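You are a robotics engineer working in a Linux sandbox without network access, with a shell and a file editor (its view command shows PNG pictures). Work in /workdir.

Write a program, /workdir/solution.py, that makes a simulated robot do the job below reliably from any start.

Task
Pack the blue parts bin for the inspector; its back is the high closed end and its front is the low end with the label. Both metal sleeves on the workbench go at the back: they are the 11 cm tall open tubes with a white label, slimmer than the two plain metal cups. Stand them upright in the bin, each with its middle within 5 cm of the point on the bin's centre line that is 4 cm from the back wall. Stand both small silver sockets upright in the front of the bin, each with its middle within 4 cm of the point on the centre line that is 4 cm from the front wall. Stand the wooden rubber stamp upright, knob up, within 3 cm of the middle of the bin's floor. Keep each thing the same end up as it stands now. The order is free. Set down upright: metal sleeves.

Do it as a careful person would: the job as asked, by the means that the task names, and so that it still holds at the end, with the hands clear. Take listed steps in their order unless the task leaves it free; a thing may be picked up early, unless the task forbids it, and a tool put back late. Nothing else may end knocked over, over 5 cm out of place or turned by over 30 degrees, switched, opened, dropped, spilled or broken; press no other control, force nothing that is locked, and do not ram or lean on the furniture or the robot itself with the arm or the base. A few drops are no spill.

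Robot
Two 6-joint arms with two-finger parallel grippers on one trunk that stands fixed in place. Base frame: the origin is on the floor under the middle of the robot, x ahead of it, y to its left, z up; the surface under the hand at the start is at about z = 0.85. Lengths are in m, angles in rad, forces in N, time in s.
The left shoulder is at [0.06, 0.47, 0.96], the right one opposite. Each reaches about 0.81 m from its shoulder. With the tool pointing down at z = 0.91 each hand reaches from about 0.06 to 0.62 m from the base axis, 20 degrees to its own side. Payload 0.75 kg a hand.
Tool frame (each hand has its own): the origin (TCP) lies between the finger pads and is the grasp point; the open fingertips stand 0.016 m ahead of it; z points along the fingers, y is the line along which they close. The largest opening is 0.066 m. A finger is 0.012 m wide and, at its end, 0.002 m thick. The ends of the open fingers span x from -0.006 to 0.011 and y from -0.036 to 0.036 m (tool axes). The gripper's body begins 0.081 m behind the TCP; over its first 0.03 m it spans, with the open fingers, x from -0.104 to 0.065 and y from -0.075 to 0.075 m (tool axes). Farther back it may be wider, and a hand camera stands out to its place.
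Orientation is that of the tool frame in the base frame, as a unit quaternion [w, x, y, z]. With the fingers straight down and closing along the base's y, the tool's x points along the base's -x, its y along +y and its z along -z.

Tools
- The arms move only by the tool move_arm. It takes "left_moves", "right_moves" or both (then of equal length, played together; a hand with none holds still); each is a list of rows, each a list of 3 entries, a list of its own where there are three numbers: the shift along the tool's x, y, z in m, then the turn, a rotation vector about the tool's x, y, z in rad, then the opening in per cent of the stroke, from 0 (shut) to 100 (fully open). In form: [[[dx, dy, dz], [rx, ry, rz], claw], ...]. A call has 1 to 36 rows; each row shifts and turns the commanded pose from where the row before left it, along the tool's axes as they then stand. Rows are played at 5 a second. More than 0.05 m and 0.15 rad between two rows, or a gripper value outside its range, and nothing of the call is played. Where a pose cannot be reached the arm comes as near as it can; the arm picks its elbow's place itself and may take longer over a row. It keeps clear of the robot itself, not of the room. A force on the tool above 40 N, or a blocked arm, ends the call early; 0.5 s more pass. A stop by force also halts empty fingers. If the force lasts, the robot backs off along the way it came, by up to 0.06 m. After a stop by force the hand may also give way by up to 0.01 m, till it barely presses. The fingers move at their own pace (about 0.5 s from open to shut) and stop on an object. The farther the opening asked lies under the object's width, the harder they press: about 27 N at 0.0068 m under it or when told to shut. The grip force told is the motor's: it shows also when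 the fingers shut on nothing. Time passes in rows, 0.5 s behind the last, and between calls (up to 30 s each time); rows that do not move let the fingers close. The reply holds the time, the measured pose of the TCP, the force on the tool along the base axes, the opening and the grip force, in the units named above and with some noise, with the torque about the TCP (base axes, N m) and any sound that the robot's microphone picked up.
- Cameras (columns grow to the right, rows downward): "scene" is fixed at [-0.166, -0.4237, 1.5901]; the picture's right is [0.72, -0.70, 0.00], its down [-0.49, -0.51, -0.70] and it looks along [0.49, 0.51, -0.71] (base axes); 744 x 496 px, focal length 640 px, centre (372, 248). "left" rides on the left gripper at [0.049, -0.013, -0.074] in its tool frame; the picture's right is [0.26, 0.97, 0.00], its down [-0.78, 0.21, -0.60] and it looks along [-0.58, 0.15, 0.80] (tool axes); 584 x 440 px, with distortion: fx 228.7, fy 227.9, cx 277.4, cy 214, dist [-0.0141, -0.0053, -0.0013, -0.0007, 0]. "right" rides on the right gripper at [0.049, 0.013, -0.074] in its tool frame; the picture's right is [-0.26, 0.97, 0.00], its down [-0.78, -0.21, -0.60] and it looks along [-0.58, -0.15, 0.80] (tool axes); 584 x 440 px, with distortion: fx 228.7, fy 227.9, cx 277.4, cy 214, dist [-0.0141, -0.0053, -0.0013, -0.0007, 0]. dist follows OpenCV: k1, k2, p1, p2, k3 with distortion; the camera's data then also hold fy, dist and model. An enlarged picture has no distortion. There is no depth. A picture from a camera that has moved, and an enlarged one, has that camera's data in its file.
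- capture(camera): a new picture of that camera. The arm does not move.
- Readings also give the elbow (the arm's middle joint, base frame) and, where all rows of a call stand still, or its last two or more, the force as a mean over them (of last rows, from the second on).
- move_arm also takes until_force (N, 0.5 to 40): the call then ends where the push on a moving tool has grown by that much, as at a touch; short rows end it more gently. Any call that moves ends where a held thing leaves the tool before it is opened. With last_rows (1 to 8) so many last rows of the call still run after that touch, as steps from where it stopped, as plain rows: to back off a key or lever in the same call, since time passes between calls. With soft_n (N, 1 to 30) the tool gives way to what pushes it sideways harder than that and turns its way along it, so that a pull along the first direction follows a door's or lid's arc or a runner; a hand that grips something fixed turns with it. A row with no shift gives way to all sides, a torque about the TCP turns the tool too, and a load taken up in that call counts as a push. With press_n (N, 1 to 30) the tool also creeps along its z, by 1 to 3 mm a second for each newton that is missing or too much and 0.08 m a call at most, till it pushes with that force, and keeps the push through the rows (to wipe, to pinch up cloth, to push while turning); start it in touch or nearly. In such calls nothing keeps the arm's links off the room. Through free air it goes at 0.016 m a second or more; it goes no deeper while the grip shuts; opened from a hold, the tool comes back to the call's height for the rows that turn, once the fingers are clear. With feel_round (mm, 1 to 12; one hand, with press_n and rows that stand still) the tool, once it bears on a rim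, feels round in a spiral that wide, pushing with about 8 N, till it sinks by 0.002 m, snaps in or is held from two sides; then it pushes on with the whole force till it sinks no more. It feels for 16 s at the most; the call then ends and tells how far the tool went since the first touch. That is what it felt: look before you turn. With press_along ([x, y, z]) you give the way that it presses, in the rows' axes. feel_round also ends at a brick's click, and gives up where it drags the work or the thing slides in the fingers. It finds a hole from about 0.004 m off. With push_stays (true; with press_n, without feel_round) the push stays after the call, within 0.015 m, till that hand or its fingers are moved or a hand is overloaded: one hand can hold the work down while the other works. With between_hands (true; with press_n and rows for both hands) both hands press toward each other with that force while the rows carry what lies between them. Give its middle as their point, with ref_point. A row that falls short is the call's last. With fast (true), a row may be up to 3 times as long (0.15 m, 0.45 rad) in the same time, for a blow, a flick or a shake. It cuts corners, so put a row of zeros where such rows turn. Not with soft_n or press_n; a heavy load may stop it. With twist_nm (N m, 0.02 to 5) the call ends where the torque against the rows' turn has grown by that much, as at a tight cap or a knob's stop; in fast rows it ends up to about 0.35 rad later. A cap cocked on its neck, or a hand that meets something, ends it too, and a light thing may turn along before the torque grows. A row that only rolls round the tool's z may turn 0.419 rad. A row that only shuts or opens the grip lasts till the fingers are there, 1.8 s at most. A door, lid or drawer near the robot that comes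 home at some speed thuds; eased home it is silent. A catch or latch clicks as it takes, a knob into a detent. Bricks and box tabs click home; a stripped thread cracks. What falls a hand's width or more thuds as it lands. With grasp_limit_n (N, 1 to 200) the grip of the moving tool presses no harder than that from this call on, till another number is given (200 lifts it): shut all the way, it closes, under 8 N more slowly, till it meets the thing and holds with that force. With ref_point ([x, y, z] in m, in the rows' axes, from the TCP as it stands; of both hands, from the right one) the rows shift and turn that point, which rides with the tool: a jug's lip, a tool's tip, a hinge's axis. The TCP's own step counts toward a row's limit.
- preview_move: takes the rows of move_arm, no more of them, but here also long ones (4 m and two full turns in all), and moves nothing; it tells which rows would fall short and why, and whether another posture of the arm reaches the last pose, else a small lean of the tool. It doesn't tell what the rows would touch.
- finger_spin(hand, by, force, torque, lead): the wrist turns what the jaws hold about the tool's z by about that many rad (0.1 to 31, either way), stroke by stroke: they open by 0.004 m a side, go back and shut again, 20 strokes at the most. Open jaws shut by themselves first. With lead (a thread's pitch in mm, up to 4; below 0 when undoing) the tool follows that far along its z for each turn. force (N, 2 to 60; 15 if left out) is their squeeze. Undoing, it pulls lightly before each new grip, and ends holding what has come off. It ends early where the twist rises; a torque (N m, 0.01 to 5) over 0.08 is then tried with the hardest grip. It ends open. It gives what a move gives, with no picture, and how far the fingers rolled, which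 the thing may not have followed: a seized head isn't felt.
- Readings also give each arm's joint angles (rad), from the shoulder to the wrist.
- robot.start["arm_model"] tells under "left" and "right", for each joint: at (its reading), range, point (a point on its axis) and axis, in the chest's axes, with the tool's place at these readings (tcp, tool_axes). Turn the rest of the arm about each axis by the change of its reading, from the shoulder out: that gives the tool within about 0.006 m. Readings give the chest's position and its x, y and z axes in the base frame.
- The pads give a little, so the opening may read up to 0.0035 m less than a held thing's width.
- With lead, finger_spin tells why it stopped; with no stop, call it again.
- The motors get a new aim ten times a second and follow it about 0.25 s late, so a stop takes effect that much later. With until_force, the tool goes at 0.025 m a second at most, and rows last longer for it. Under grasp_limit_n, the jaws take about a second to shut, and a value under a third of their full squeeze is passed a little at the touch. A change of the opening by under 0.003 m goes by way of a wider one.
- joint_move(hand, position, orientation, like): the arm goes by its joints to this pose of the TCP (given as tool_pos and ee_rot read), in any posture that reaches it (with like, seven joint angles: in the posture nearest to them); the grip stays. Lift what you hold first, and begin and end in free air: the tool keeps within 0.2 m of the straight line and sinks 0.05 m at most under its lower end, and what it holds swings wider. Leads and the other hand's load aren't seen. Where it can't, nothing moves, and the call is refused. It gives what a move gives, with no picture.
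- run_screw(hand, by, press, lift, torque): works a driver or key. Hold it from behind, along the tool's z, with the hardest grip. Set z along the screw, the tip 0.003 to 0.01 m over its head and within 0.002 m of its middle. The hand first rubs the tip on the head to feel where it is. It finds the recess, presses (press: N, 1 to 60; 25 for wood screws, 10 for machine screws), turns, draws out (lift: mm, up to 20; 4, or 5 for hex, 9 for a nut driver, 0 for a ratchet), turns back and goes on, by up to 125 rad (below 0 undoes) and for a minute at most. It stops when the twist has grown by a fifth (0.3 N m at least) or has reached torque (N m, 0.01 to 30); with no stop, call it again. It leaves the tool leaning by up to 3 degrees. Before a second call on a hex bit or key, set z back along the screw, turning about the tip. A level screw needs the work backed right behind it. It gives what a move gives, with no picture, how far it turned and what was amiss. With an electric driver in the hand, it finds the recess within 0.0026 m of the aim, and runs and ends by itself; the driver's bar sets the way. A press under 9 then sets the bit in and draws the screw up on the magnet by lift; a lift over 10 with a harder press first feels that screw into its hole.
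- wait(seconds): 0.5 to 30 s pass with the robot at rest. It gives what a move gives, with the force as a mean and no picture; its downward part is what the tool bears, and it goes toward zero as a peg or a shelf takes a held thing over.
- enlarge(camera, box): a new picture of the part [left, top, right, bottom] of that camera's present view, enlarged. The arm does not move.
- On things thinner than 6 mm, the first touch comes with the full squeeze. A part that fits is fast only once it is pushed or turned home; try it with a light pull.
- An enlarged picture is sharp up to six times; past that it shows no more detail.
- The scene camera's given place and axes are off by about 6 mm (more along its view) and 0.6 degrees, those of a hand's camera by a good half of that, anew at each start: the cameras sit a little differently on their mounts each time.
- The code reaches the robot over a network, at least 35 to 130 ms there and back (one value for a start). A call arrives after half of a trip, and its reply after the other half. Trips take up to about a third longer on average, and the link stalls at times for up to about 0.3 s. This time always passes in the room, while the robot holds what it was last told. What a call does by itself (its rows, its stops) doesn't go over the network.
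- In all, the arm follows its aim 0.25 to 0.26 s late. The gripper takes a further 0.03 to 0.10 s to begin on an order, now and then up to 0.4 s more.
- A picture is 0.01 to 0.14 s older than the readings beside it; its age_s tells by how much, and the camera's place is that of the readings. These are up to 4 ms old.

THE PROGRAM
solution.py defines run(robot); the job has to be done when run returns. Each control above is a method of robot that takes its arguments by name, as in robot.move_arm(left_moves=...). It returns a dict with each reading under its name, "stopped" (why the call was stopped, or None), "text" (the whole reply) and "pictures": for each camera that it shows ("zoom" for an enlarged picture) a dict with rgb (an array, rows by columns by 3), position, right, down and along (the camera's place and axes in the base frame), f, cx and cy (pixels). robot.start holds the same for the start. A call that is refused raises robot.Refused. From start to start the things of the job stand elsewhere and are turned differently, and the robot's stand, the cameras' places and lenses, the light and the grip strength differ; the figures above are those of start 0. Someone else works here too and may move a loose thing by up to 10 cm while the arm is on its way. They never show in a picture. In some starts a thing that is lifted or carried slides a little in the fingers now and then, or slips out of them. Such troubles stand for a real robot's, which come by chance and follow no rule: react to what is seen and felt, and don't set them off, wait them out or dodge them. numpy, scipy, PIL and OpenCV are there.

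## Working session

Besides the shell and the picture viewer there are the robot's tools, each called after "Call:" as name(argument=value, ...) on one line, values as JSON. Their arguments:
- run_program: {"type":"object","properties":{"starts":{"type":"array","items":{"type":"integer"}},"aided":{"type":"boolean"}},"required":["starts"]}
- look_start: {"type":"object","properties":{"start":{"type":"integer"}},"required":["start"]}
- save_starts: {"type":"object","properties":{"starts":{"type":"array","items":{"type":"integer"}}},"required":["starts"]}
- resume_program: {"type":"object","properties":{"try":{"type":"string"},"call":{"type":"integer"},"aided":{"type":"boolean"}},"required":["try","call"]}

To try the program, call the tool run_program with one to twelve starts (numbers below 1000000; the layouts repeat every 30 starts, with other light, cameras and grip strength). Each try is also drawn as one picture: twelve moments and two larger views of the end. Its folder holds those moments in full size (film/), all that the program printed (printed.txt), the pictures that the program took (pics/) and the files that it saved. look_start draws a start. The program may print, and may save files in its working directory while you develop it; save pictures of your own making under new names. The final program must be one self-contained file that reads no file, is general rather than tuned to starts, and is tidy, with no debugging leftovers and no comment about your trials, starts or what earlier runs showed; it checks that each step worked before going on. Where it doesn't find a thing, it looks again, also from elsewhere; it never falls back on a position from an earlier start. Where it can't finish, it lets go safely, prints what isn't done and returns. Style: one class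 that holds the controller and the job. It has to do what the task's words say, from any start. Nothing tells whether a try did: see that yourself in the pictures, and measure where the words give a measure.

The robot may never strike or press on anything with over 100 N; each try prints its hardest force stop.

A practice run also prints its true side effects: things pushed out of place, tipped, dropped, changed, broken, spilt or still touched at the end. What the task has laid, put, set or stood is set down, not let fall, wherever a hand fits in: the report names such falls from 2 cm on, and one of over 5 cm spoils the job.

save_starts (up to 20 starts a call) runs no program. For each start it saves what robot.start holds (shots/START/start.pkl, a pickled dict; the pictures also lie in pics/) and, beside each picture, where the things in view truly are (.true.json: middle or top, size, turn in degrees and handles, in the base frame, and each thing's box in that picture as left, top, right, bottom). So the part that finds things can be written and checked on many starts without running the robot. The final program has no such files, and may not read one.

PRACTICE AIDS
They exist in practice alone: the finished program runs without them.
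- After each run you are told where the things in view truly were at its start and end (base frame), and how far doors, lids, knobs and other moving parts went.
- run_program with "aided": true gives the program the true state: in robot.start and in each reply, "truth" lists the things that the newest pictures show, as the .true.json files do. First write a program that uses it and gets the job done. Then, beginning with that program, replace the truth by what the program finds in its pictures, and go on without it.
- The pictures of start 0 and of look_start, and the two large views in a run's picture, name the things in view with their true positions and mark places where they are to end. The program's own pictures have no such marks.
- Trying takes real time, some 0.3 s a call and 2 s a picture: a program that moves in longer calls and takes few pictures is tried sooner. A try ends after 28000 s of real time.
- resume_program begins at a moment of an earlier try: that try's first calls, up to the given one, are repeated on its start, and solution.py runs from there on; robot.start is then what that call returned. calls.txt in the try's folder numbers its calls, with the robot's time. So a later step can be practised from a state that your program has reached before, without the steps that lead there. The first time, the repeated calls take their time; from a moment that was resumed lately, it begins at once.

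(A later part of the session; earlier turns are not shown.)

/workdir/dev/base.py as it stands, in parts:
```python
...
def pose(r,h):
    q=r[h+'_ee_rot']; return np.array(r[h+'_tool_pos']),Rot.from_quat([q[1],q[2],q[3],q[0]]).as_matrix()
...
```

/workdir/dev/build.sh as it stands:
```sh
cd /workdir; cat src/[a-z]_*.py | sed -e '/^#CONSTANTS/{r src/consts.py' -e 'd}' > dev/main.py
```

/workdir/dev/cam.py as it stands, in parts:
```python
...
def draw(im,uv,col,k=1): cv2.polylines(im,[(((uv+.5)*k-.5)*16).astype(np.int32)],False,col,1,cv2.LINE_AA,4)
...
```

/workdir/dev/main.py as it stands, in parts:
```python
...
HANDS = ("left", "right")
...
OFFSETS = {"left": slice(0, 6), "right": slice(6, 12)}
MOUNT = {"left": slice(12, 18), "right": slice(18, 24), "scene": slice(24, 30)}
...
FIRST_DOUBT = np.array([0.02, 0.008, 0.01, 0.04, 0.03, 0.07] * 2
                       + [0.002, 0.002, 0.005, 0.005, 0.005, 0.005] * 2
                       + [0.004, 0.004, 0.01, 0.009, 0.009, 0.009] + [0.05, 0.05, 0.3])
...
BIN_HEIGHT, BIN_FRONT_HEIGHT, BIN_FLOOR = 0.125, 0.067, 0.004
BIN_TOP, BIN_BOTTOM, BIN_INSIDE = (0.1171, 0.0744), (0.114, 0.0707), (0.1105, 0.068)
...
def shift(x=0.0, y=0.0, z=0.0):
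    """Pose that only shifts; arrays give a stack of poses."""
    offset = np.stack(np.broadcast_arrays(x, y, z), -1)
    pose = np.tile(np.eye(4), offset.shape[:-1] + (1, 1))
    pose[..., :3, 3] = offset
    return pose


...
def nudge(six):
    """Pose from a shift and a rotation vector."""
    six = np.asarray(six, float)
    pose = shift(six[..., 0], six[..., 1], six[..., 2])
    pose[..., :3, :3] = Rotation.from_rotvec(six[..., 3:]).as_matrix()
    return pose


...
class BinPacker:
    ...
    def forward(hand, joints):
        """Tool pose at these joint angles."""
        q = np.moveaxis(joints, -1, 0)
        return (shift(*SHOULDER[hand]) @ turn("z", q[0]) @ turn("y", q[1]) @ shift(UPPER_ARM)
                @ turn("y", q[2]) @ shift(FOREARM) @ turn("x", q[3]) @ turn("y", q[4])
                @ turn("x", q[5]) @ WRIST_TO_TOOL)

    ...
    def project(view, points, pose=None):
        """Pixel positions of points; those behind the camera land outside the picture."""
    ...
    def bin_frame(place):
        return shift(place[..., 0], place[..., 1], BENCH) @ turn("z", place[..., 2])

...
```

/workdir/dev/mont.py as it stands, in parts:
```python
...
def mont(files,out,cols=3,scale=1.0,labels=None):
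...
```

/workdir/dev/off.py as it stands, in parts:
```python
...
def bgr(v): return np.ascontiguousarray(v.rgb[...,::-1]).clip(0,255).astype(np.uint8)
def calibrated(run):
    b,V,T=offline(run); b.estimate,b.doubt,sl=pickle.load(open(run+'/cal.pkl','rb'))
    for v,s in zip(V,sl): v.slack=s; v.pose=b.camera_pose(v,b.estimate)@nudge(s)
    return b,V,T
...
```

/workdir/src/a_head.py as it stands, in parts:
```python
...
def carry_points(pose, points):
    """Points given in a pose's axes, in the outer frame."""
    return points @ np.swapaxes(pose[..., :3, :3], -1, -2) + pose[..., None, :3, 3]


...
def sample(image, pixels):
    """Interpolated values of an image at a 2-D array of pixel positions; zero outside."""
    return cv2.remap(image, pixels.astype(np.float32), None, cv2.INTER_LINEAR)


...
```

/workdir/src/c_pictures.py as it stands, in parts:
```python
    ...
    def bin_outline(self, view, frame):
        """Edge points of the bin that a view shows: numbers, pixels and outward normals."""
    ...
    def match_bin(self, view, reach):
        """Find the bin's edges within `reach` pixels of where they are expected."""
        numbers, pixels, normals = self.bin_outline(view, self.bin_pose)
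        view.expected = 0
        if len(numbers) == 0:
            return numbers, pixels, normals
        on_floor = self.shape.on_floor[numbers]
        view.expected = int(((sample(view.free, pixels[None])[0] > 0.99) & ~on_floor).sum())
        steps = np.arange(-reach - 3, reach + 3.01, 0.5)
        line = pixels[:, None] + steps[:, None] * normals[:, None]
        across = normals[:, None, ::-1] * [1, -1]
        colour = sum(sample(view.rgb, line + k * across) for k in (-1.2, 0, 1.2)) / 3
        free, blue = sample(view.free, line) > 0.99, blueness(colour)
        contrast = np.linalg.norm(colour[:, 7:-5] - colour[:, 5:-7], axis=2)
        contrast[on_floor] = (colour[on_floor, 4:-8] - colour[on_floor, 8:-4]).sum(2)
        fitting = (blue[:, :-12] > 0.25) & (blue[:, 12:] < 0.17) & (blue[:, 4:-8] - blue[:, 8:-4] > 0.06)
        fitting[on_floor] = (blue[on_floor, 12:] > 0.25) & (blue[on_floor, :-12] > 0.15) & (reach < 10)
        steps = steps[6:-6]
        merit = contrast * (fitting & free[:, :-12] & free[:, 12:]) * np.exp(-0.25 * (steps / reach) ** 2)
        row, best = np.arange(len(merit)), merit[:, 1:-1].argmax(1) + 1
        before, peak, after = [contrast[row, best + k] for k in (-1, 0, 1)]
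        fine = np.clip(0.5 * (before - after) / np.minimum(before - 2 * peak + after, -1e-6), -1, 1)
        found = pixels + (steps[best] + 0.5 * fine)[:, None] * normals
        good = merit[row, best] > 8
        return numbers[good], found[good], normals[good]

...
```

```bash
cd /workdir && for f in rec off mont lay cam t2 t3; do echo "#### $f"; cat dev/$f.py; done
```

```text
#### rec
"""dev only: records every call; fake robot for kinematic checks"""
import pickle,numpy as np,cv2,time
class Rec:
    def __init__(s,robot): s.r=robot; s.start=robot.start; s.Refused=robot.Refused; s.f=open('calls.pkl','wb'); s.n=0; s.put('start',{},robot.start)
    def put(s,name,kw,r):
        r=dict(r); r['pictures']={k:{a:b for a,b in p.items() if a!='rgb'} for k,p in r.get('pictures',{}).items()}
        pickle.dump((name,kw,r),s.f); s.f.flush()
    def __getattr__(s,name):
        def f(**kw):
            r=getattr(s.r,name)(**kw); s.n+=1; s.put(name,kw,r); s.last=r
            if name in('move_arm','wait'):
                extra=[l for l in r['text'].split('\n') if not l.startswith(('time','left_','right_','chest','left joints','right joints','head pan'))]
                if extra or r['stopped']: print('  !! call',s.n,'t',r['time'],r['stopped'],extra)
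            return r
        return f
def load(run,pics=True):
    import glob
    out=[]
    with open(run+'/calls.pkl','rb') as f:
        while True:
            try: out.append(pickle.load(f))
            except EOFError: break
    files=[f for f in sorted(glob.glob(run+'/pics/*.png')) if not f.split('/')[-1].startswith('000')]
    k=0
    for i,(n,kw,r) in enumerate(out):
        for c,p in r['pictures'].items():
            if i==0: p['file']=f'{run}/pics/000_{c}.png'
            else: p['file']=files[k]; k+=1
            if pics: p['rgb']=cv2.imread(p['file'])[...,::-1].copy()
    return out
def things(tr):
    out={}
    for t in tr:
        if 'centre' in t: out.setdefault(t['name'],[]).append(t)
    return out
#### off
import os; os.environ['OMP_NUM_THREADS']='1'; os.environ['OPENBLAS_NUM_THREADS']='1'
import sys,pickle,time,glob; sys.path.insert(0,'/workdir/dev')
from main import *; from rec import *; from mont import mont
from cam import circ,draw
np.set_printoptions(suppress=True,linewidth=220,precision=1)
def offline(run,upto=None):
    L=load(run); b=BinPacker(SimpleNamespace(start=L[0][2])); V=[]; T={}
    for i,(n,kw,r) in enumerate(L[:upto]):
        if 'time' in r: b.readings=r
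        for k,v in things(r.get('truth',[])).items():
            if len(v)>=len(T.get(k,[])): T[k]=v
        if n in('capture','enlarge'):
            v=b.make_view(kw['camera'],list(r['pictures'].values())[0]); v.call=i; v.truth=things(r.get('truth',[])); V.append(v)
    return b,V,T
def bgr(v): return np.ascontiguousarray(v.rgb[...,::-1]).clip(0,255).astype(np.uint8)
def calibrated(run):
    b,V,T=offline(run); b.estimate,b.doubt,sl=pickle.load(open(run+'/cal.pkl','rb'))
    for v,s in zip(V,sl): v.slack=s; v.pose=b.camera_pose(v,b.estimate)@nudge(s)
    return b,V,T
def show_bin(b,v):
    im=bgr(v); n,p,_=b.bin_outline(v,b.bin_pose); m,f,nr=b.match_bin(v,3)
    for i,q in zip(n,p):
        if i in m:
            k=list(m).index(i); draw(im,np.array([q,q+(f[k]-q)*10]),(0,255,0))
        else: cv2.circle(im,tuple(q.round().astype(int)),1,(0,0,255),-1)
    return im
#### mont
import cv2,numpy as np,sys
def mont(files,out,cols=3,scale=1.0,labels=None):
    ims=[cv2.imread(f) if isinstance(f,str) else f for f in files]
    h=max(i.shape[0] for i in ims);w=max(i.shape[1] for i in ims)
    rows=(len(ims)+cols-1)//cols
    M=np.zeros((rows*h,cols*w,3),np.uint8)
    for k,i in enumerate(ims):
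        i=i.copy()
        if labels: cv2.putText(i,str(labels[k]),(5,20),0,0.7,(0,255,255),2)
        M[k//cols*h:k//cols*h+i.shape[0],k%cols*w:k%cols*w+i.shape[1]]=i
    if scale!=1: M=cv2.resize(M,None,fx=scale,fy=scale,interpolation=cv2.INTER_AREA)
    cv2.imwrite(out,M)
#### lay
import json,pickle,sys,os,numpy as np
def truth(s):
    th={}
    for c in ('scene','left','right'):
        for t in json.load(open(f'/workdir/shots/{s}/pics/000_{c}.true.json'))['things']:
            if 'centre' in t: th.setdefault((t['name'],tuple(t['centre'])),t)
    out={}
    for (n,c),t in sorted(th.items()): out.setdefault(n,[]).append(t)
    return out
if __name__=='__main__':
  L=np.array([.06,.47]);R=np.array([.06,-.47])
  f=lambda p:'%.2f/%.2f'%(np.linalg.norm(np.array(p[:2])-L),np.linalg.norm(np.array(p[:2])-R))
  for s in range(30):
    t=truth(s);b=t['parts bin'][0];a=np.radians(b['yaw']+90);u=np.array([np.cos(a),np.sin(a)]);c=np.array(b['centre'][:2])
    print(s,'back dir %4d'%((b['yaw']+270)%360-180),'back',f(c+.07*u),'mid',f(c),'front',f(c-.07*u),'| sl',*[f(x['centre']) for x in t['metal sleeve']],'so',*[f(x['centre']) for x in t['socket']],'st',f(t['rubber stamp'][0]['centre']), t.get('filter housing',[{}])[0].get('centre'))
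#### cam
import numpy as np, cv2
from scipy.spatial.transform import Rotation as Rot
class Cam:
    def __init__(s,pic):
        s.rgb=pic['rgb']; s.p=np.array(pic['position'],float)
        M=np.array([pic['right'],pic['down'],pic['along']],float).T
        u,_,v=np.linalg.svd(M); s.R=u@v
        s.f=np.array([pic['f'],pic.get('fy',pic['f'])]); s.c=np.array([pic['cx'],pic['cy']])-.5
        s.k=np.array(pic.get('dist',[0]*5),float)
        s.p0,s.R0=s.p.copy(),s.R.copy()
    def proj(s,X,p=None,R=None):
        Y=(np.asarray(X)-(s.p if p is None else p))@(s.R if R is None else R)
        z=np.maximum(Y[...,2],1e-3); x=np.clip(Y[...,0]/z,-1.8,1.8);y=np.clip(Y[...,1]/z,-1.5,1.5)
        k1,k2,p1,p2,k3=s.k; r=x*x+y*y; g=1+k1*r+k2*r*r+k3*r**3
        return np.stack([x*g+2*p1*x*y+p2*(r+2*x*x),y*g+p1*(r+2*y*y)+2*p2*x*y],-1)*s.f+s.c
    def ray(s,uv):
        t=(np.asarray(uv,float)-s.c)/s.f; x,y=t[...,0].copy(),t[...,1].copy();k1,k2,p1,p2,k3=s.k
        for _ in range(10):
            r=x*x+y*y; g=1+k1*r+k2*r*r+k3*r**3
            x,y=(t[...,0]-2*p1*x*y-p2*(r+2*x*x))/g,(t[...,1]-p1*(r+2*y*y)-2*p2*x*y)/g
        return np.stack([x,y,np.ones_like(x)],-1)@s.R.T
    def onz(s,uv,z):
        d=s.ray(uv); return s.p+d*((z-s.p[2])/d[...,2])[...,None]
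def line(a,b,n=12): return np.linspace(np.array(a,float),np.array(b,float),n)
def binframe(t):
    a=np.radians(t['yaw']+90); return np.array([*t['centre'][:2],.85]),Rot.from_rotvec([0,0,a]).as_matrix()
def draw(im,uv,col,k=1): cv2.polylines(im,[(((uv+.5)*k-.5)*16).astype(np.int32)],False,col,1,cv2.LINE_AA,4)
def circ(c,r,n=40):
    a=np.linspace(0,2*np.pi,n); return np.array(c)+r*np.stack([np.cos(a),np.sin(a),0*a],1)
#### t2
from off import *
for run in sorted(glob.glob('runs/007_*')):
    b,V,T=offline(run); t=time.time(); B=T['parts bin'][0]
    p,a=b.search_bin(V[:1]+V[3:9]+V[13:19]); t1=time.time()-t
    err=lambda p:np.r_[(p[:2]-B['centre'][:2])*1e3,(np.degrees(p[2])-B['yaw']-90+180)%360-180]
    b.estimate[BIN]=p; b.calibrate(V,(40,30,20,12,6,4,3,3))
    print(run[-2:],err(p),err(b.estimate[BIN]),'t %.1f %.1f'%(t1,time.time()-t),np.degrees(b.estimate[:12]),b.estimate[12:15]*1e3,b.estimate[18:21]*1e3)
    print('     ',' '.join('%d'%(100*v.matched/v.expected) if v.expected>10 else '-' for v in V),'slack',np.sqrt(np.mean([v.slack**2 for v in V],0))*[1e3,1e3,1e3,573,573,573])
    pickle.dump((b.estimate,b.doubt,[v.slack for v in V]),open(run+'/cal.pkl','wb'))
print(np.sqrt(np.diag(b.doubt))*1e3)
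mont([f'runs/007_start{s}/pics/005_scene.png' if os.path.exists(f'runs/007_start{s}/pics/005_scene.png') else sorted(glob.glob(f'runs/007_start{s}/pics/*scene.png'))[1] for s in (41,47,54)],'dev/a.jpg',3,.7)
#### t3
from off import *
b,V,T=calibrated('runs/007_start41')
mont([cv2.resize(show_bin(b,V[i])[:260,80:500],None,fx=1.5,fy=1.5) for i in (3,5,7,15,18,19)],'dev/a.jpg',3)
```

```bash
cd /workdir && cat > dev/t4.py <<'E'
from off import *
b,V,T=calibrated('runs/007_start'+sys.argv[1])
idx=[int(a) for a in sys.argv[2:]]
mont([bgr(V[i]) for i in idx],'dev/a.jpg',3,labels=idx)
E
python dev/t4.py 41 0 1 2 4 5 9 10 11 15
```

```text
(no output)
```

View /workdir/dev/a.jpg

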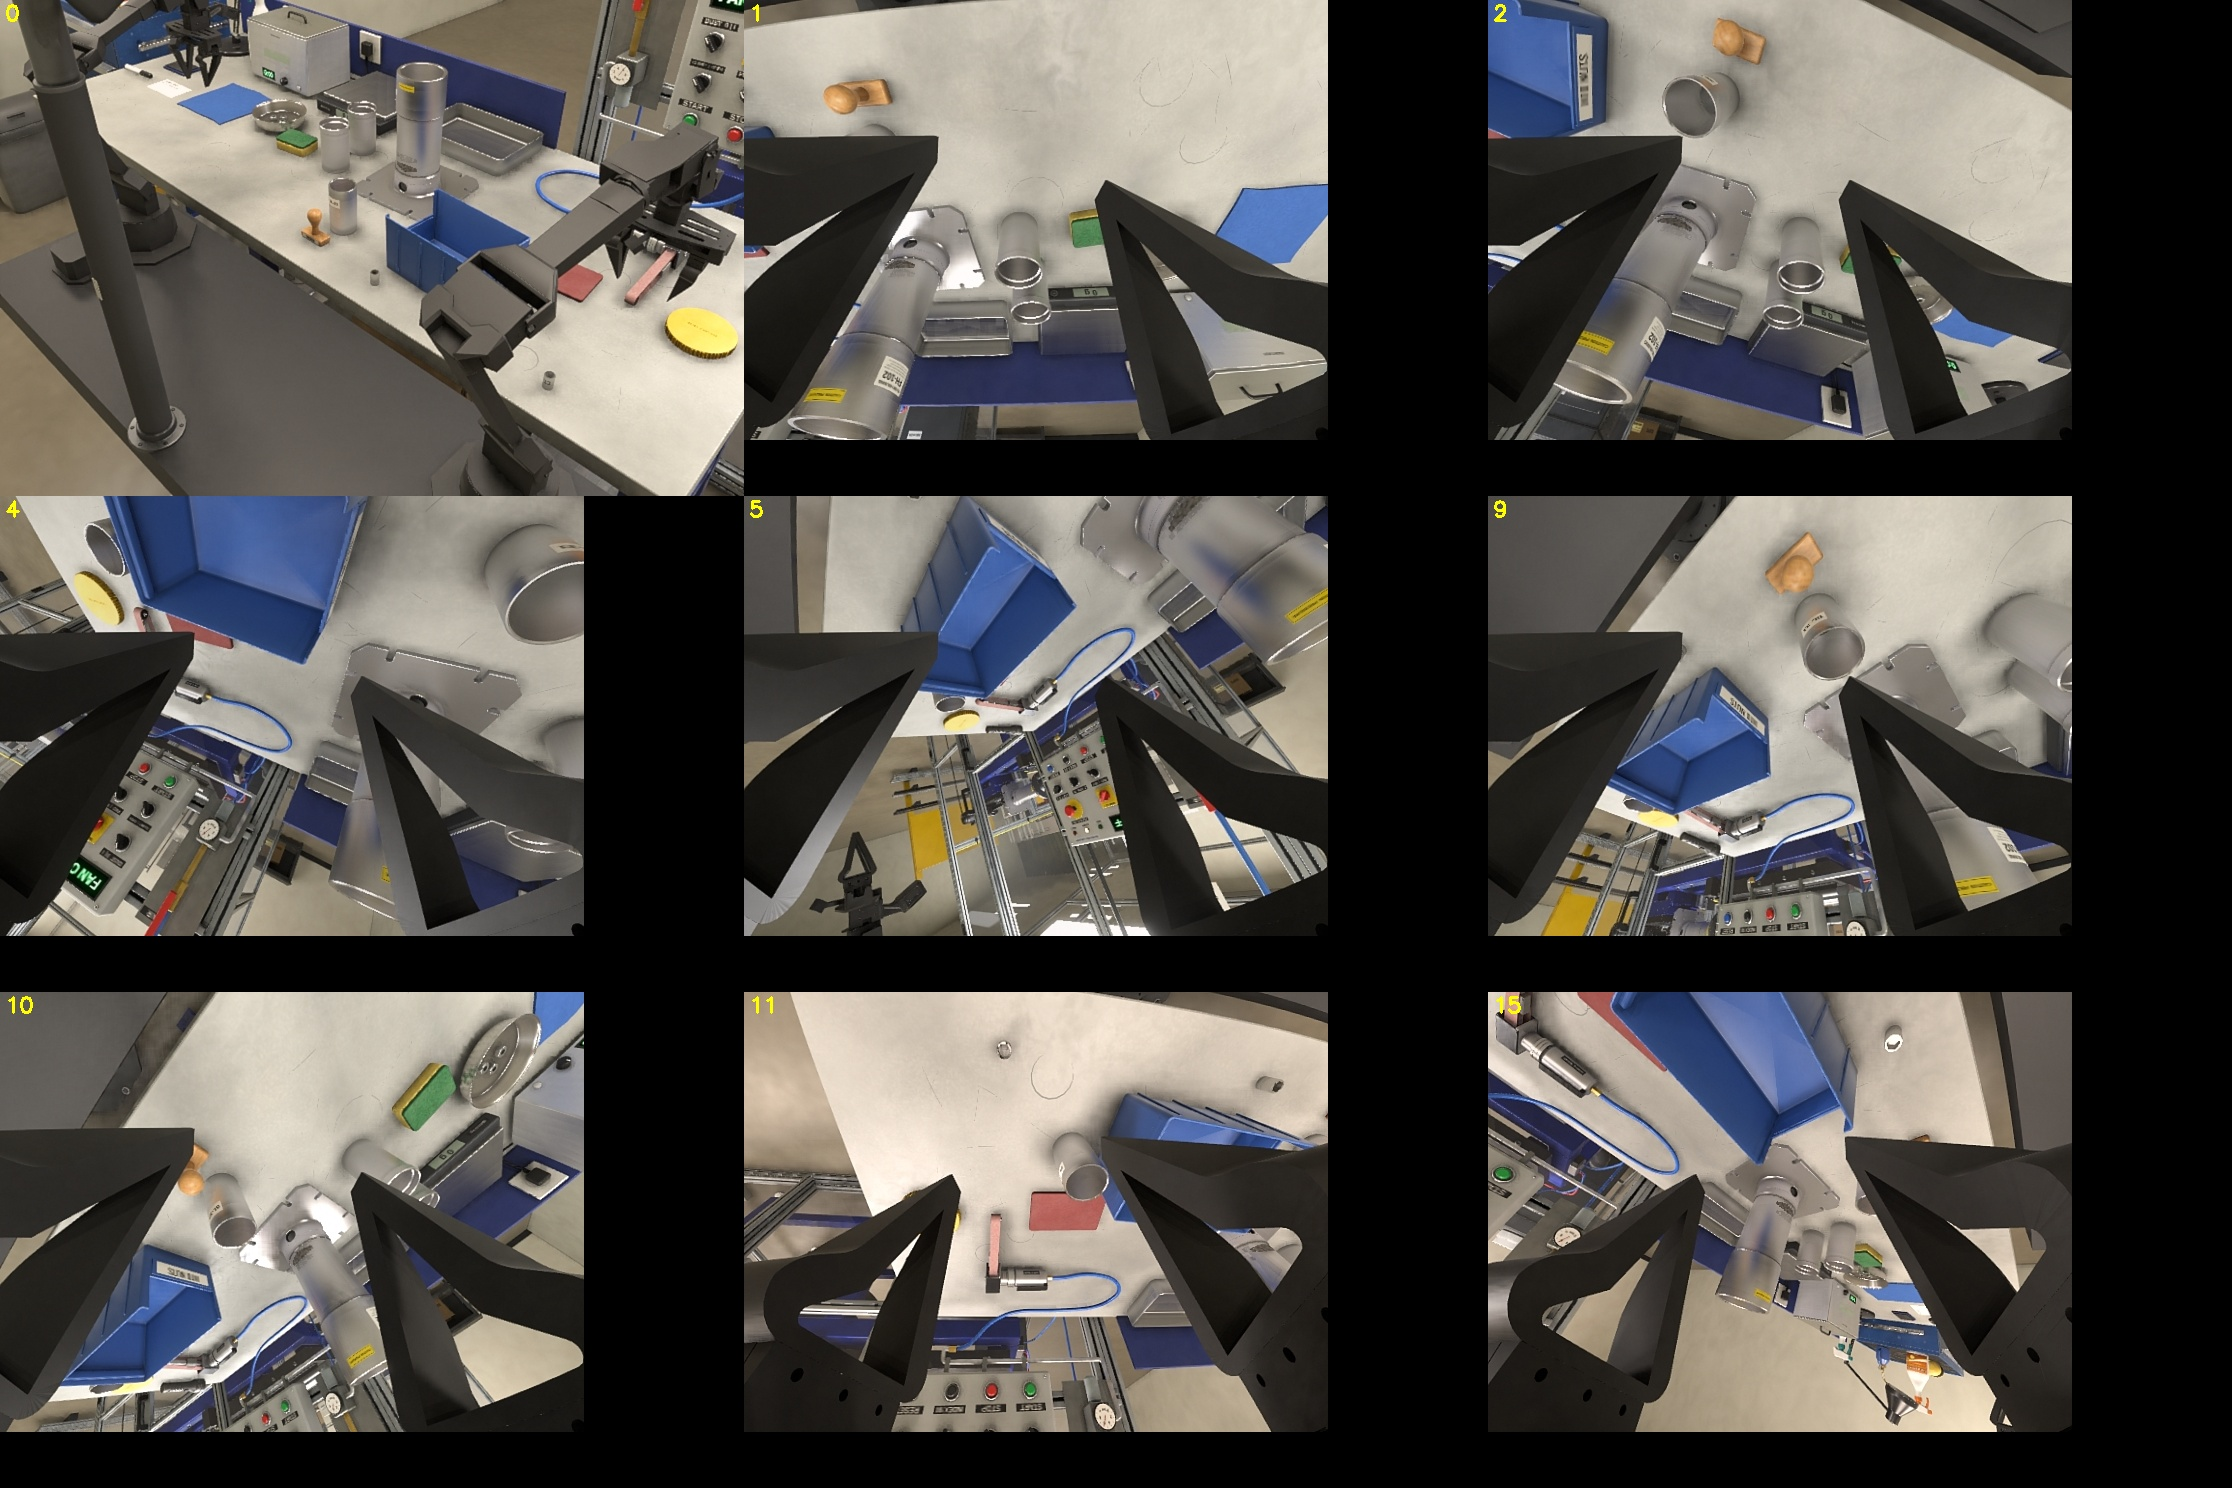

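```bash
cd /workdir && python - <<'E'
import re
s=open('src/c_pictures.py').read()
s=s.replace("fitting = (blue[:, :-12] > 0.25) & (blue[:, 12:] < 0.17) & (blue[:, 4:-8] - blue[:, 8:-4] > 0.06)",
"fitting = ((blue[:, :-12] > np.maximum(blue[:, 12:] + 0.13, 0.1)) & (blue[:, 12:] < 0.15)\n                   & (blue[:, 4:-8] - blue[:, 8:-4] > 0.05))")
open('src/c_pictures.py','w').write(s)
E
sh dev/build.sh; time python dev/t2.py 2>&1 | cut -c1-220
cat > dev/t5.py <<'E'
from off import *
R={}
for run in sorted(glob.glob('runs/007_*')):
    b,V,T=calibrated(run); sh=b.shape
    line=np.r_[0,np.cumsum((np.linalg.norm(np.diff(sh.points,axis=0),axis=1)>0.012)|(abs((sh.along[1:]*sh.along[:-1]).sum(1))<.999))]
    for v in V[1:]:
        n,p,_=b.bin_outline(v,b.bin_pose); m,f,nr=b.match_bin(v,4)
        if len(n)==0: continue
        fr=sample(v.free,p[None])[0]>.99
        for i,q,ok in zip(n,p,fr):
            if not ok: continue
            d=(carry_points(b.bin_pose,sh.points[i:i+1])[0]-v.pose[:3,3])@v.pose[:3,2]
            if i in m: k=list(m).index(i); r=(f[k]-q)@nr[k]*d/v.focal[0]*1e3
            else: r=np.nan
            R.setdefault(line[i],[]).append(r)
for l,r in sorted(R.items()):
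    r=np.array(r); P=sh.points[line==l]; print(l,P[0]*1e3,P[-1]*1e3,len(r),'match %.2f'%np.mean(~np.isnan(r)),np.round(np.nanpercentile(r,[10,50,90]),2).tolist())
E
python dev/t5.py
```

```text
30 [ -5. -17.  -5.] [4.5 5.2 0.5] t 0.7 1.8 [ 0.6  0.3 -0.7  1.2  2.  -3.5  1.1 -0.  -0.3 -1.  -2.2 -2.1] [ 1.   0.2 -9.3] [ 3.6 -0.7 -3.3]
      77 100 69 66 59 51 59 66 76 92 71 60 70 80 67 67 82 69 79 55 90 slack [0.3 0.3 0.4 0.7 0.8 0.4]
33 [5. 5. 0.] [-4.6  0.2  0.3] t 0.7 1.7 [-0.2  0.1 -0.2  0.3  1.2 -0.9  0.3 -0.3  0.  -0.6  1.4  2. ] [-4.3 -0.9 -4.7] [ 1.4 -1.5  6.7]
      62 - 55 76 59 61 71 73 71 74 68 76 61 64 75 62 71 76 84 58 96 slack [0.2 0.2 0.2 0.5 0.5 0.5]
34 [-15.  -0.   7.] [6.4 1.1 0.3] t 0.7 1.8 [ 0.3  0.3 -0.3 -0.4 -1.5  2.3  1.9 -0.2 -0.3 -4.2 -2.1  4.3] [-2.1  0.2  2.7] [-1.9  0.6  0.8]
      84 94 55 73 69 64 55 82 81 85 77 79 72 88 80 75 73 74 92 61 95 slack [0.2 0.2 0.3 0.4 0.6 0.3]
36 [-10.  -0.   3.] [ 0.2 -0.6  0. ] t 0.7 1.8 [-1.1  0.  -0.1  2.1 -1.3  1.9  0.5  0.1 -0.2 -1.4 -0.2  2. ] [-1.6 -0.7  1.5] [ 3.3  1.5 -1.2]
      75 - 60 89 72 78 77 70 69 81 61 54 61 72 83 76 74 59 81 65 70 slack [0.2 0.2 0.2 0.5 0.5 0.4]
37 [ 2. -9.  3.] [-4.   0.8  0.1] t 0.7 1.8 [-0.6  0.  -0.4  1.5  1.6 -2.2 -0.9 -0.1 -0.1  2.8  1.  -0.4] [ 1.4  4.4 -2.2] [-1.6 -0.8 -7. ]
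      84 75 46 88 82 50 83 75 79 74 74 43 68 62 53 59 87 80 68 59 94 slack [0.2 0.1 0.2 0.4 0.5 0.5]
41 [  3. -16.   1.] [6.9 5.4 0.6] t 0.7 1.8 [ 0.8  0.3 -0.5  0.7  1.3  0.4  0.  -0.3  0.   2.  -3.1 -2.3] [-0.   1.4  8.5] [-1.   1.7 -3.4]
      64 27 62 51 74 40 66 58 66 87 97 31 45 88 72 56 77 68 63 49 68 slack [0.2 0.2 0.2 0.4 0.5 0.3]
47 [ 6. -0.  1.] [-0.3 -0.1 -0.1] t 0.7 1.8 [-1.6  0.3 -0.6  3.5 -0.8 -3.9 -1.3 -0.3  0.1  2.4  0.9 -0.4] [ 1.1  0.  -5.5] [-3.5  1.2 -9.8]
      80 86 50 58 62 80 60 70 71 84 97 40 46 94 62 71 74 51 59 55 80 slack [0.1 0.2 0.3 0.3 0.5 0.4]
48 [ 4. -3.  2.] [-6.1  0.7  0.3] t 0.8 1.9 [-1.2  0.5 -0.2  3.1  1.8 -0.2  0.3  0.1 -0.2 -0.2  1.5  0.7] [ 0.4 -1.2 -2.8] [ 1.2  0.6 -6.2]
      83 91 88 70 88 66 67 86 92 84 94 97 87 75 79 74 83 85 97 92 97 slack [0.2 0.2 0.2 0.4 0.5 0.4]
51 [ 4.  6. -3.] [-6.  -2.5 -0.8] t 0.7 1.9 [-1.5  0.1 -0.2  1.8 -0.8  1.  -0.5 -0.1  0.1  0.6  1.7 -3.1] [-2.6 -0.3  1.3] [-0.6  1.7 -4.2]
      85 - 77 68 67 67 68 93 90 95 97 73 85 60 76 68 81 74 91 87 90 slack [0.1 0.2 0.3 0.5 0.4 0.4]
54 [-10.  -0.   0.] [-2.2  2.4  0.4] t 0.7 1.9 [-0.5  0.1 -0.2  1.2  0.2 -0.9  1.2  0.1 -0.1 -2.2 -0.2 -1.2] [-4.1  0.2  2. ] [2.9 3.1 1.2]
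      88 0 52 68 74 65 65 72 82 74 73 69 77 87 90 90 78 71 90 61 95 slack [0.2 0.2 0.2 0.4 0.5 0.3]
56 [-6. -4. -2.] [0.5 1.7 0.5] t 0.7 1.9 [ 0.6  0.2 -0.8 -0.3  2.5  1.6  0.8  0.3 -0.3 -1.6 -0.6 -3.6] [-1.6  2.3 -1.5] [-1.   0.5  0.5]
      93 - 100 96 86 78 96 82 95 76 98 60 88 77 77 90 73 66 79 77 72 slack [0.3 0.3 0.3 0.6 0.8 0.8]
59 [ 7.  2. -3.] [-6.6 -1.4 -0.4] t 0.8 1.9 [-1.2  0.1  0.   1.1 -0.3 -4.2 -1.4  0.1 -0.3  2.9  3.8 -0.1] [-1.9  0.7 -0.2] [-0.5  1.6  9.9]
      86 60 74 77 76 85 62 73 81 69 91 88 77 79 73 68 82 86 83 88 97 slack [0.1 0.1 0.2 0.4 0.4 0.3]
[2.5 3.5 4.8 2.  3.5 5.8 2.7 3.5 4.8 2.  3.3 5.7 0.8 0.8 1.  2.1 3.3 4.2 0.7 0.8 1.  2.2 3.4 4.2 3.3 3.3 2.3 4.1 4.2 4.9 1.2 0.9 2.6]
0 [-106.1  -74.4  125. ] [106.1 -74.4 125. ] 4676 match 0.98 [-0.93, -0.09, 1.01]
1 [117.1 -63.4 125. ] [117.1  63.4 125. ] 2837 match 0.99 [-1.27, -0.12, 0.61]
2 [106.1  74.4 125. ] [-106.1   74.4  125. ] 3469 match 0.97 [-1.18, -0.09, 0.86]
3 [-103.   -70.7    1. ] [103.  -70.7   1. ] 1969 match 0.79 [-1.69, -0.03, 1.99]
4 [114.  -59.6   1. ] [114.   59.6   1. ] 556 match 0.73 [-1.62, -0.28, 0.14]
5 [103.   70.7   1. ] [-103.    70.7    1. ] 3006 match 0.64 [-2.19, -0.28, 0.77]
6 [-114.    59.6    1. ] [-114.   -59.6    1. ] 741 match 0.53 [-5.91, -0.76, 0.21]
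7 [-115.7   61.6   67.5] [-115.7  -61.6   67.5] 1464 match 0.97 [-1.03, -0.19, 1.31]
8 [-117.1   57.    62. ] [-117.1  -57.    62. ] 481 match 0.99 [-2.76, -0.07, 1.1]
9 [-117.1  -57.    26. ] [-117.1   57.    26. ] 394 match 0.90 [-4.51, -1.36, 0.26]
10 [-114.1  -62.8    4.1] [-117.   -66.3  121.9] 921 match 0.98 [-0.19, 0.81, 3.59]
11 [-113.   -66.8    4.1] [-116.   -70.3  121.9] 227 match 0.80 [-0.85, 1.3, 2.02]
12 [-110.1  -69.7    4.1] [-113.   -73.2  121.9] 352 match 0.69 [0.15, 0.64, 1.72]
13 [-106.1  -70.8    4.1] [-109.   -74.3  121.9] 199 match 0.95 [-4.01, 0.34, 2.14]
14 [106.1 -70.8   4.1] [109.  -74.3 121.9] 178 match 0.83 [0.59, 2.32, 3.71]
15 [110.1 -69.7   4.1] [113.  -73.2 121.9] 479 match 0.93 [-0.09, 1.07, 2.42]
16 [113.  -66.8   4.1] [116.  -70.3 121.9] 133 match 0.86 [0.7, 2.06, 2.89]
17 [114.1 -62.8   4.1] [117.  -66.3 121.9] 135 match 0.79 [-4.93, 0.18, 1.58]
18 [114.1  62.8   4.1] [117.   66.3 121.9] 171 match 0.91 [-0.19, 0.69, 1.98]
19 [113.   66.8   4.1] [116.   70.3 121.9] 636 match 0.92 [0.1, 0.98, 2.43]
20 [110.1  69.7   4.1] [113.   73.2 121.9] 648 match 0.90 [-0.07, 0.8, 2.02]
21 [106.1  70.8   4.1] [109.   74.3 121.9] 323 match 0.89 [-0.23, 0.99, 3.27]
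22 [-106.1   70.8    4.1] [-109.    74.3  121.9] 182 match 0.98 [-3.86, 0.01, 1.8]
23 [-110.1   69.7    4.1] [-113.    73.2  121.9] 235 match 0.92 [0.07, 0.62, 1.81]
24 [-113.    66.8    4.1] [-116.    70.3  121.9] 454 match 0.91 [-0.09, 0.59, 2.85]
25 [-114.1   62.8    4.1] [-117.    66.3  121.9] 819 match 0.96 [0.2, 1.87, 4.05]
26 [-90.5 -68.    4. ] [ 90.5 -68.    4. ] 1722 match 1.00 [-0.54, 0.32, 1.56]
27 [110.5 -47.7   4. ] [110.5  47.7   4. ] 803 match 0.99 [-1.33, 0.24, 1.65]
28 [90.5 68.   4. ] [-90.5  68.    4. ] 1643 match 0.98 [-1.27, 0.34, 2.2]
29 [-110.5   47.7    4. ] [-110.5  -47.7    4. ] 613 match 0.98 [-1.03, 0.16, 1.43]
real	0m24.674s
user	0m24.519s
sys	0m0.124s
```

```bash
cd /workdir && cat > dev/t3.py <<'E'
from off import *
b,V,T=calibrated('runs/007_start30')
def show(v,k=2):
    im=cv2.resize(bgr(v),None,fx=k,fy=k,interpolation=cv2.INTER_CUBIC); n,p,_=b.bin_outline(v,b.bin_pose); m,f,nr=b.match_bin(v,3)
    for i,q in zip(n,p):
        if i in m:
            j=list(m).index(i); draw(im,np.array([q,q+(f[j]-q)*10]),(0,255,0),k)
        else: cv2.circle(im,tuple((q*k).round().astype(int)),1,(0,0,255),-1)
    c=p.mean(0)*k; x=int(np.clip(c[0]-330,0,im.shape[1]-660)); return im[:520,x:x+660]
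mont([show(V[i]) for i in (3,5,7,15,18,19)],'dev/a.jpg',3)
E
python dev/t3.py
```

```text
(no output)
```

View /workdir/dev/a.jpg

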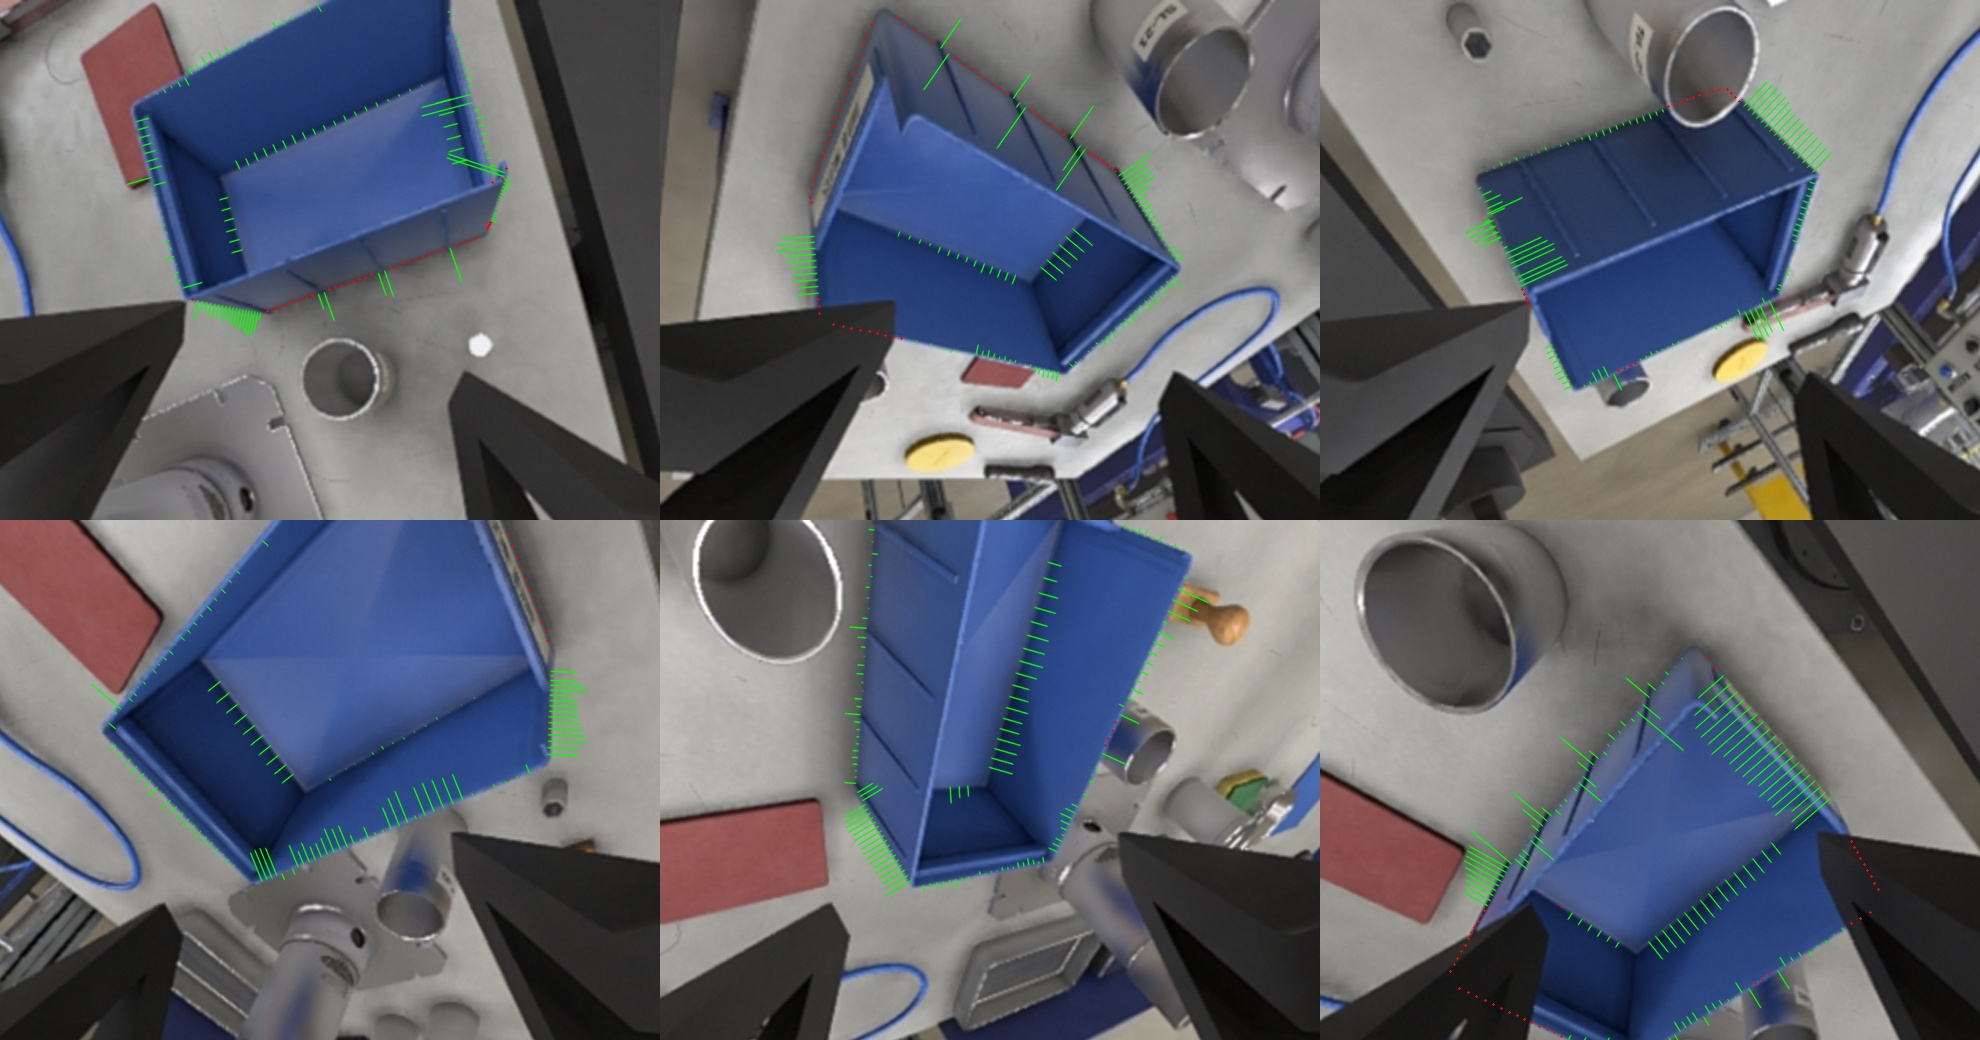

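```bash
cd /workdir && cat > dev/t6.py <<'E'
from off import *
import main
def shape_pts(g,counts=None):
    TL,TW,H,BL,BW,fz,rad,IL,IW,flz,FH,radf=g
    def ring(half, z, radius):
        angles = np.radians([start + part for start in (180, 270, 0, 90) for part in (0, 30, 60, 90)])
        radius=np.repeat(radius,4)[:,None]
        corners = np.repeat([[-1, -1], [1, -1], [1, 1], [-1, 1]], 4, 0) * np.subtract(half, radius)
        return np.c_[corners + radius * np.c_[np.cos(angles), np.sin(angles)], np.full(16, z)]
    rr=[radf,rad,rad,radf]
    top,foot,floor=ring((TL,TW),H,rr),ring((BL,BW),fz,rr),ring((IL,IW),flz,[.015]*4)
    low=foot+(top-foot)*FH/H
    label = np.array([[-TL, y, z] for y, z in ((0.06, 0.062), (-0.06, 0.062), (-0.06, 0.026), (0.06, 0.026))])
    lines = [(level[i], level[i + 1]) for level in (top, foot) for i in (3, 7, 11)]
    lines += [(foot[15], foot[0]), (low[15], low[0]), label[:2], label[2:], *zip(foot, top)]
    outer=len(lines); lines += [(floor[i], floor[(i + 1) % 16]) for i in (3, 7, 11, 15)]
    cs=counts or [int(np.linalg.norm(l-f)/(0.006 if n<outer else .01)) for n,(f,l) in enumerate(lines)]
    return np.concatenate([np.linspace(f,l,2*c+1)[1::2] for (f,l),c in zip(lines,cs)]),cs
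g0=np.array([*BIN_TOP,BIN_HEIGHT,*BIN_BOTTOM,.001,.008,*BIN_INSIDE,BIN_FLOOR,BIN_FRONT_HEIGHT,.008]); P,cs=shape_pts(g0); line=np.repeat(np.arange(len(cs)),cs)
D=[]
for run in sorted(glob.glob('runs/007_*')):
    b,V,T=calibrated(run); B=T['parts bin'][0]; M=[]
    for v in V[1:]:
        n,f,nr=b.match_bin(v,4); k=~np.isin(line[n],(6,8,9)); M.append((n[k],f[k],nr[k])); v.rgb=v.free=None
    D.append((b,V[1:],M,np.r_[B['centre'][:2],np.radians(B['yaw']+90)]))
def res(d,g,x):
    b,V,M,B=d; P=carry_points(b.bin_frame(B+x[24:27]),shape_pts(g0+g[:12],cs)[0]); out=[]
    for v,(n,f,nr) in zip(V,M):
        h=v.camera; k=HANDS.index(h); q=v.joints+x[OFFSETS[h]]
        a=np.cumsum(q[[1,2]]); zt=b.forward(h,q)[:3,2]; r3=zt[0]*np.cos(q[0])+zt[1]*np.sin(q[0])
        q=q+np.r_[0,g[12]*np.cos(a[0])+g[13]*np.cos(a[1]),g[14]*np.cos(a[1]),0,g[15]*r3,0]
        e=x[27+7*k:34+7*k]
        pose=shift(*e[4:7])@b.forward(h,q)@b.told_mount[h]@nudge(x[MOUNT[h]])
        p=b.project(v,P[n],pose); u=(p-v.centre); p=p+u*(e[0]+g[16]+(e[3]+g[17])*((u/v.focal)**2).sum(1,keepdims=True))+(e[1:3]+g[18:20])*228
        out.append(((p-f)*nr).sum(1)+g[20]*228*(line[n]<26))
    return np.concatenate(out)
def fit(gs,es,name,bs=(.0004,.0004,.006)):
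    g=np.zeros(21); X=[np.r_[d[0].estimate[:24],np.zeros(17)] for d in D]; xs=np.r_[FIRST_DOUBT[:24],bs,es,es]; gs=np.array(gs)
    for it,sc in enumerate((5,2,.7,.5,.5,.5)):
        A=np.diag(gs**-2.);r0=-A@g; K=[]; allr=[]
        for d,x in zip(D,X):
            r=res(d,g,x); allr.append(r); w=.15/(sc*sc+r*r)
            if it in(0,2): d[0].J=(np.array([(res(d,g+1e-6*e,x)-r)/1e-6 for e in np.eye(21)]),np.array([(res(d,g,x+1e-6*e)-r)/1e-6 for e in np.eye(41)]))
            G,J=d[0].J; Hi=np.linalg.inv((J*w)@J.T+np.diag(xs**-2.)); C=(G*w)@J.T; rx=-(J*w)@r-x/xs**2
            A+=(G*w)@G.T-C@Hi@C.T; r0+=-(G*w)@r-C@Hi@rx; K.append((Hi,C,rx))
        dg=np.linalg.solve(A,r0); g+=dg; X=[x+Hi@(rx-C.T@dg) for x,(Hi,C,rx) in zip(X,K)]
    r=np.concatenate(allr); print(name,'cost %.4f'%np.log(1+r*r/.25).mean(),'med %.3f'%np.median(abs(r)),'\n shape',np.round((g0+g[:12])*1e3,2).tolist(),'rest',g[12:]*1e3,'\n rms',np.sqrt(np.mean(np.square(X),0))*1e3,'\n mean',np.mean(X,0)*1e3); return X
z=1e-7; S=[.002]*5+[z,.005]+[.002]*4+[.005]
X=fit(S+[z]*8+[.003],[z]*7,'shape'); pickle.dump(X,open('dev/X.pkl','wb'))
fit(S+[.01]*4+[z]*4+[.003],[z]*7,'flex')
fit(S+[z]*4+[.01]*4+[.003],[.01]*4+[z]*3,'intr')
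fit(S+[z]*8+[.003],[z]*4+[.004]*3,'base')
fit(S+[z]*8+[.003],[z]*7,'shape free bin',(.05,.05,.1))
E
time python dev/t6.py
```

```text
shape cost 0.8360 med 0.382 
 shape [117.15, 73.97, 122.7, 113.98, 70.98, 1.0, 3.71, 108.74, 66.53, 6.17, 63.74, 9.05] rest [-0.   0.  -0.  -0.  -0.   0.  -0.  -0.   1.5] 
 rms [12.3  5.   6.9 30.3 24.  39.2 18.6  4.7  6.5 37.1 30.5 39.3  2.5  1.4  4.4  4.8  2.7  1.5  1.9  1.4  6.1  5.   3.5  2.3  0.6  0.5  5.5  0.   0.   0.   0.   0.   0.   0.   0.   0.   0.   0.   0.   0.   0. ] 
 mean [ -6.8   3.9  -4.3  22.7   5.7 -13.1  -0.7   1.5  -0.1  -0.5   0.5  -6.7  -1.2  -0.2   0.    0.1  -0.7  -0.1  -0.1  -0.3  -1.3  -1.   -0.7  -0.5  -0.    0.    0.6   0.    0.   -0.    0.    0.    0.   -0.   -0.   -0.
  -0.    0.   -0.   -0.   -0. ]
flex cost 0.8335 med 0.381 
 shape [117.14, 73.99, 122.63, 114.04, 71.06, 1.0, 3.81, 108.75, 66.54, 5.91, 63.61, 9.14] rest [-1.7  5.8 -7.8 -0.7 -0.   0.  -0.  -0.   1.3] 
 rms [12.2  3.8  5.4 30.3 24.7 39.1 18.6  4.4  7.6 37.1 30.4 39.3  2.4  1.5  4.5  4.7  2.7  1.6  1.9  1.4  6.1  5.   3.5  2.3  0.6  0.5  5.6  0.   0.   0.   0.   0.   0.   0.   0.   0.   0.   0.   0.   0.   0. ] 
 mean [ -6.8   2.3  -0.9  22.8   8.1 -12.8  -0.7  -0.8   4.   -0.5   2.7  -6.8  -1.1  -0.2  -0.3  -0.4  -0.8  -0.3  -0.2  -0.4  -1.5  -1.4  -0.5  -0.3   0.    0.    0.5  -0.    0.   -0.    0.    0.    0.   -0.   -0.   -0.
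  -0.    0.   -0.   -0.   -0. ]
intr cost 0.8157 med 0.362 
 shape [117.14, 73.91, 122.68, 113.9, 70.97, 1.0, 3.58, 108.92, 66.6, 6.06, 63.85, 8.94] rest [-0.   0.  -0.  -0.  -1.7  2.   0.1 -2.1  1.7] 
 rms [12.2  4.7  6.9 30.2 24.  39.2 18.7  4.9  6.7 37.3 30.4 39.5  2.   1.   3.9  3.8  2.   1.3  1.8  1.4  6.   3.1  3.3  2.2  0.6  0.5  5.6  4.7  3.3  4.   2.3  0.   0.   0.   4.3  3.1  4.3  3.4  0.   0.   0. ] 
 mean [ -6.8   3.8  -4.4  22.7   5.8 -13.2  -0.9   1.4   0.2  -0.2   0.4  -6.8  -0.9  -0.3  -0.2   0.7  -0.7  -0.2  -0.2  -0.7  -0.6   0.8  -0.9  -0.7  -0.    0.    0.7   1.4   0.6   1.2  -0.3   0.    0.   -0.   -1.6  -0.6
  -1.3   0.5  -0.   -0.   -0. ]
base cost 0.7467 med 0.329 
 shape [117.07, 73.89, 122.0, 113.78, 70.98, 1.0, 3.94, 108.66, 66.43, 5.94, 63.48, 8.92] rest [-0.   0.  -0.  -0.  -0.   0.  -0.  -0.   1.9] 
 rms [11.2  4.   7.8 29.8 25.7 39.7 14.5  4.2  6.1 37.3 33.  39.1  2.5  1.3  4.7  4.8  2.9  1.8  2.   1.5  5.5  3.   3.2  2.1  0.1  0.   3.2  0.   0.   0.   0.   2.2  1.4  2.9  0.   0.   0.   0.   4.8  1.6  2.7] 
 mean [ -6.5   2.6  -5.5  22.1   7.1 -13.1  -1.   -1.3  -1.6  -0.6   1.2  -6.9  -1.2   0.   -0.1  -0.2  -0.6  -0.1  -0.1  -0.4  -1.   -0.8  -0.9  -0.6   0.    0.    0.9   0.    0.   -0.    0.    0.4  -0.3  -2.1  -0.   -0.
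  -0.    0.   -0.4  -0.1  -2.3]
shape free bin cost 0.7643 med 0.345 
 shape [117.07, 73.91, 122.5, 113.85, 70.96, 1.0, 3.72, 108.78, 66.49, 6.06, 63.87, 8.93] rest [-0.   0.  -0.  -0.  -0.   0.  -0.  -0.   1.8] 
 rms [15.   5.2  6.4 30.  25.  39.8 17.9  3.9  5.2 37.5 33.3 39.2  2.4  1.2  4.6  4.9  3.   1.8  2.1  1.6  5.5  3.2  3.1  2.1  3.9  2.8  9.1  0.   0.   0.   0.   0.   0.   0.   0.   0.   0.   0.   0.   0.   0. ] 
 mean [ -5.6   4.1  -4.2  22.5   6.1 -13.6   0.3   1.   -0.4  -1.2  -0.3  -7.3  -1.2  -0.1  -0.1  -0.2  -0.6  -0.1  -0.2  -0.6  -0.8  -0.7  -0.6  -0.5   0.4   0.7   2.8   0.    0.   -0.    0.   -0.    0.   -0.   -0.   -0.
  -0.    0.    0.   -0.   -0. ]
real	0m40.598s
user	0m40.376s
sys	0m0.216s
```

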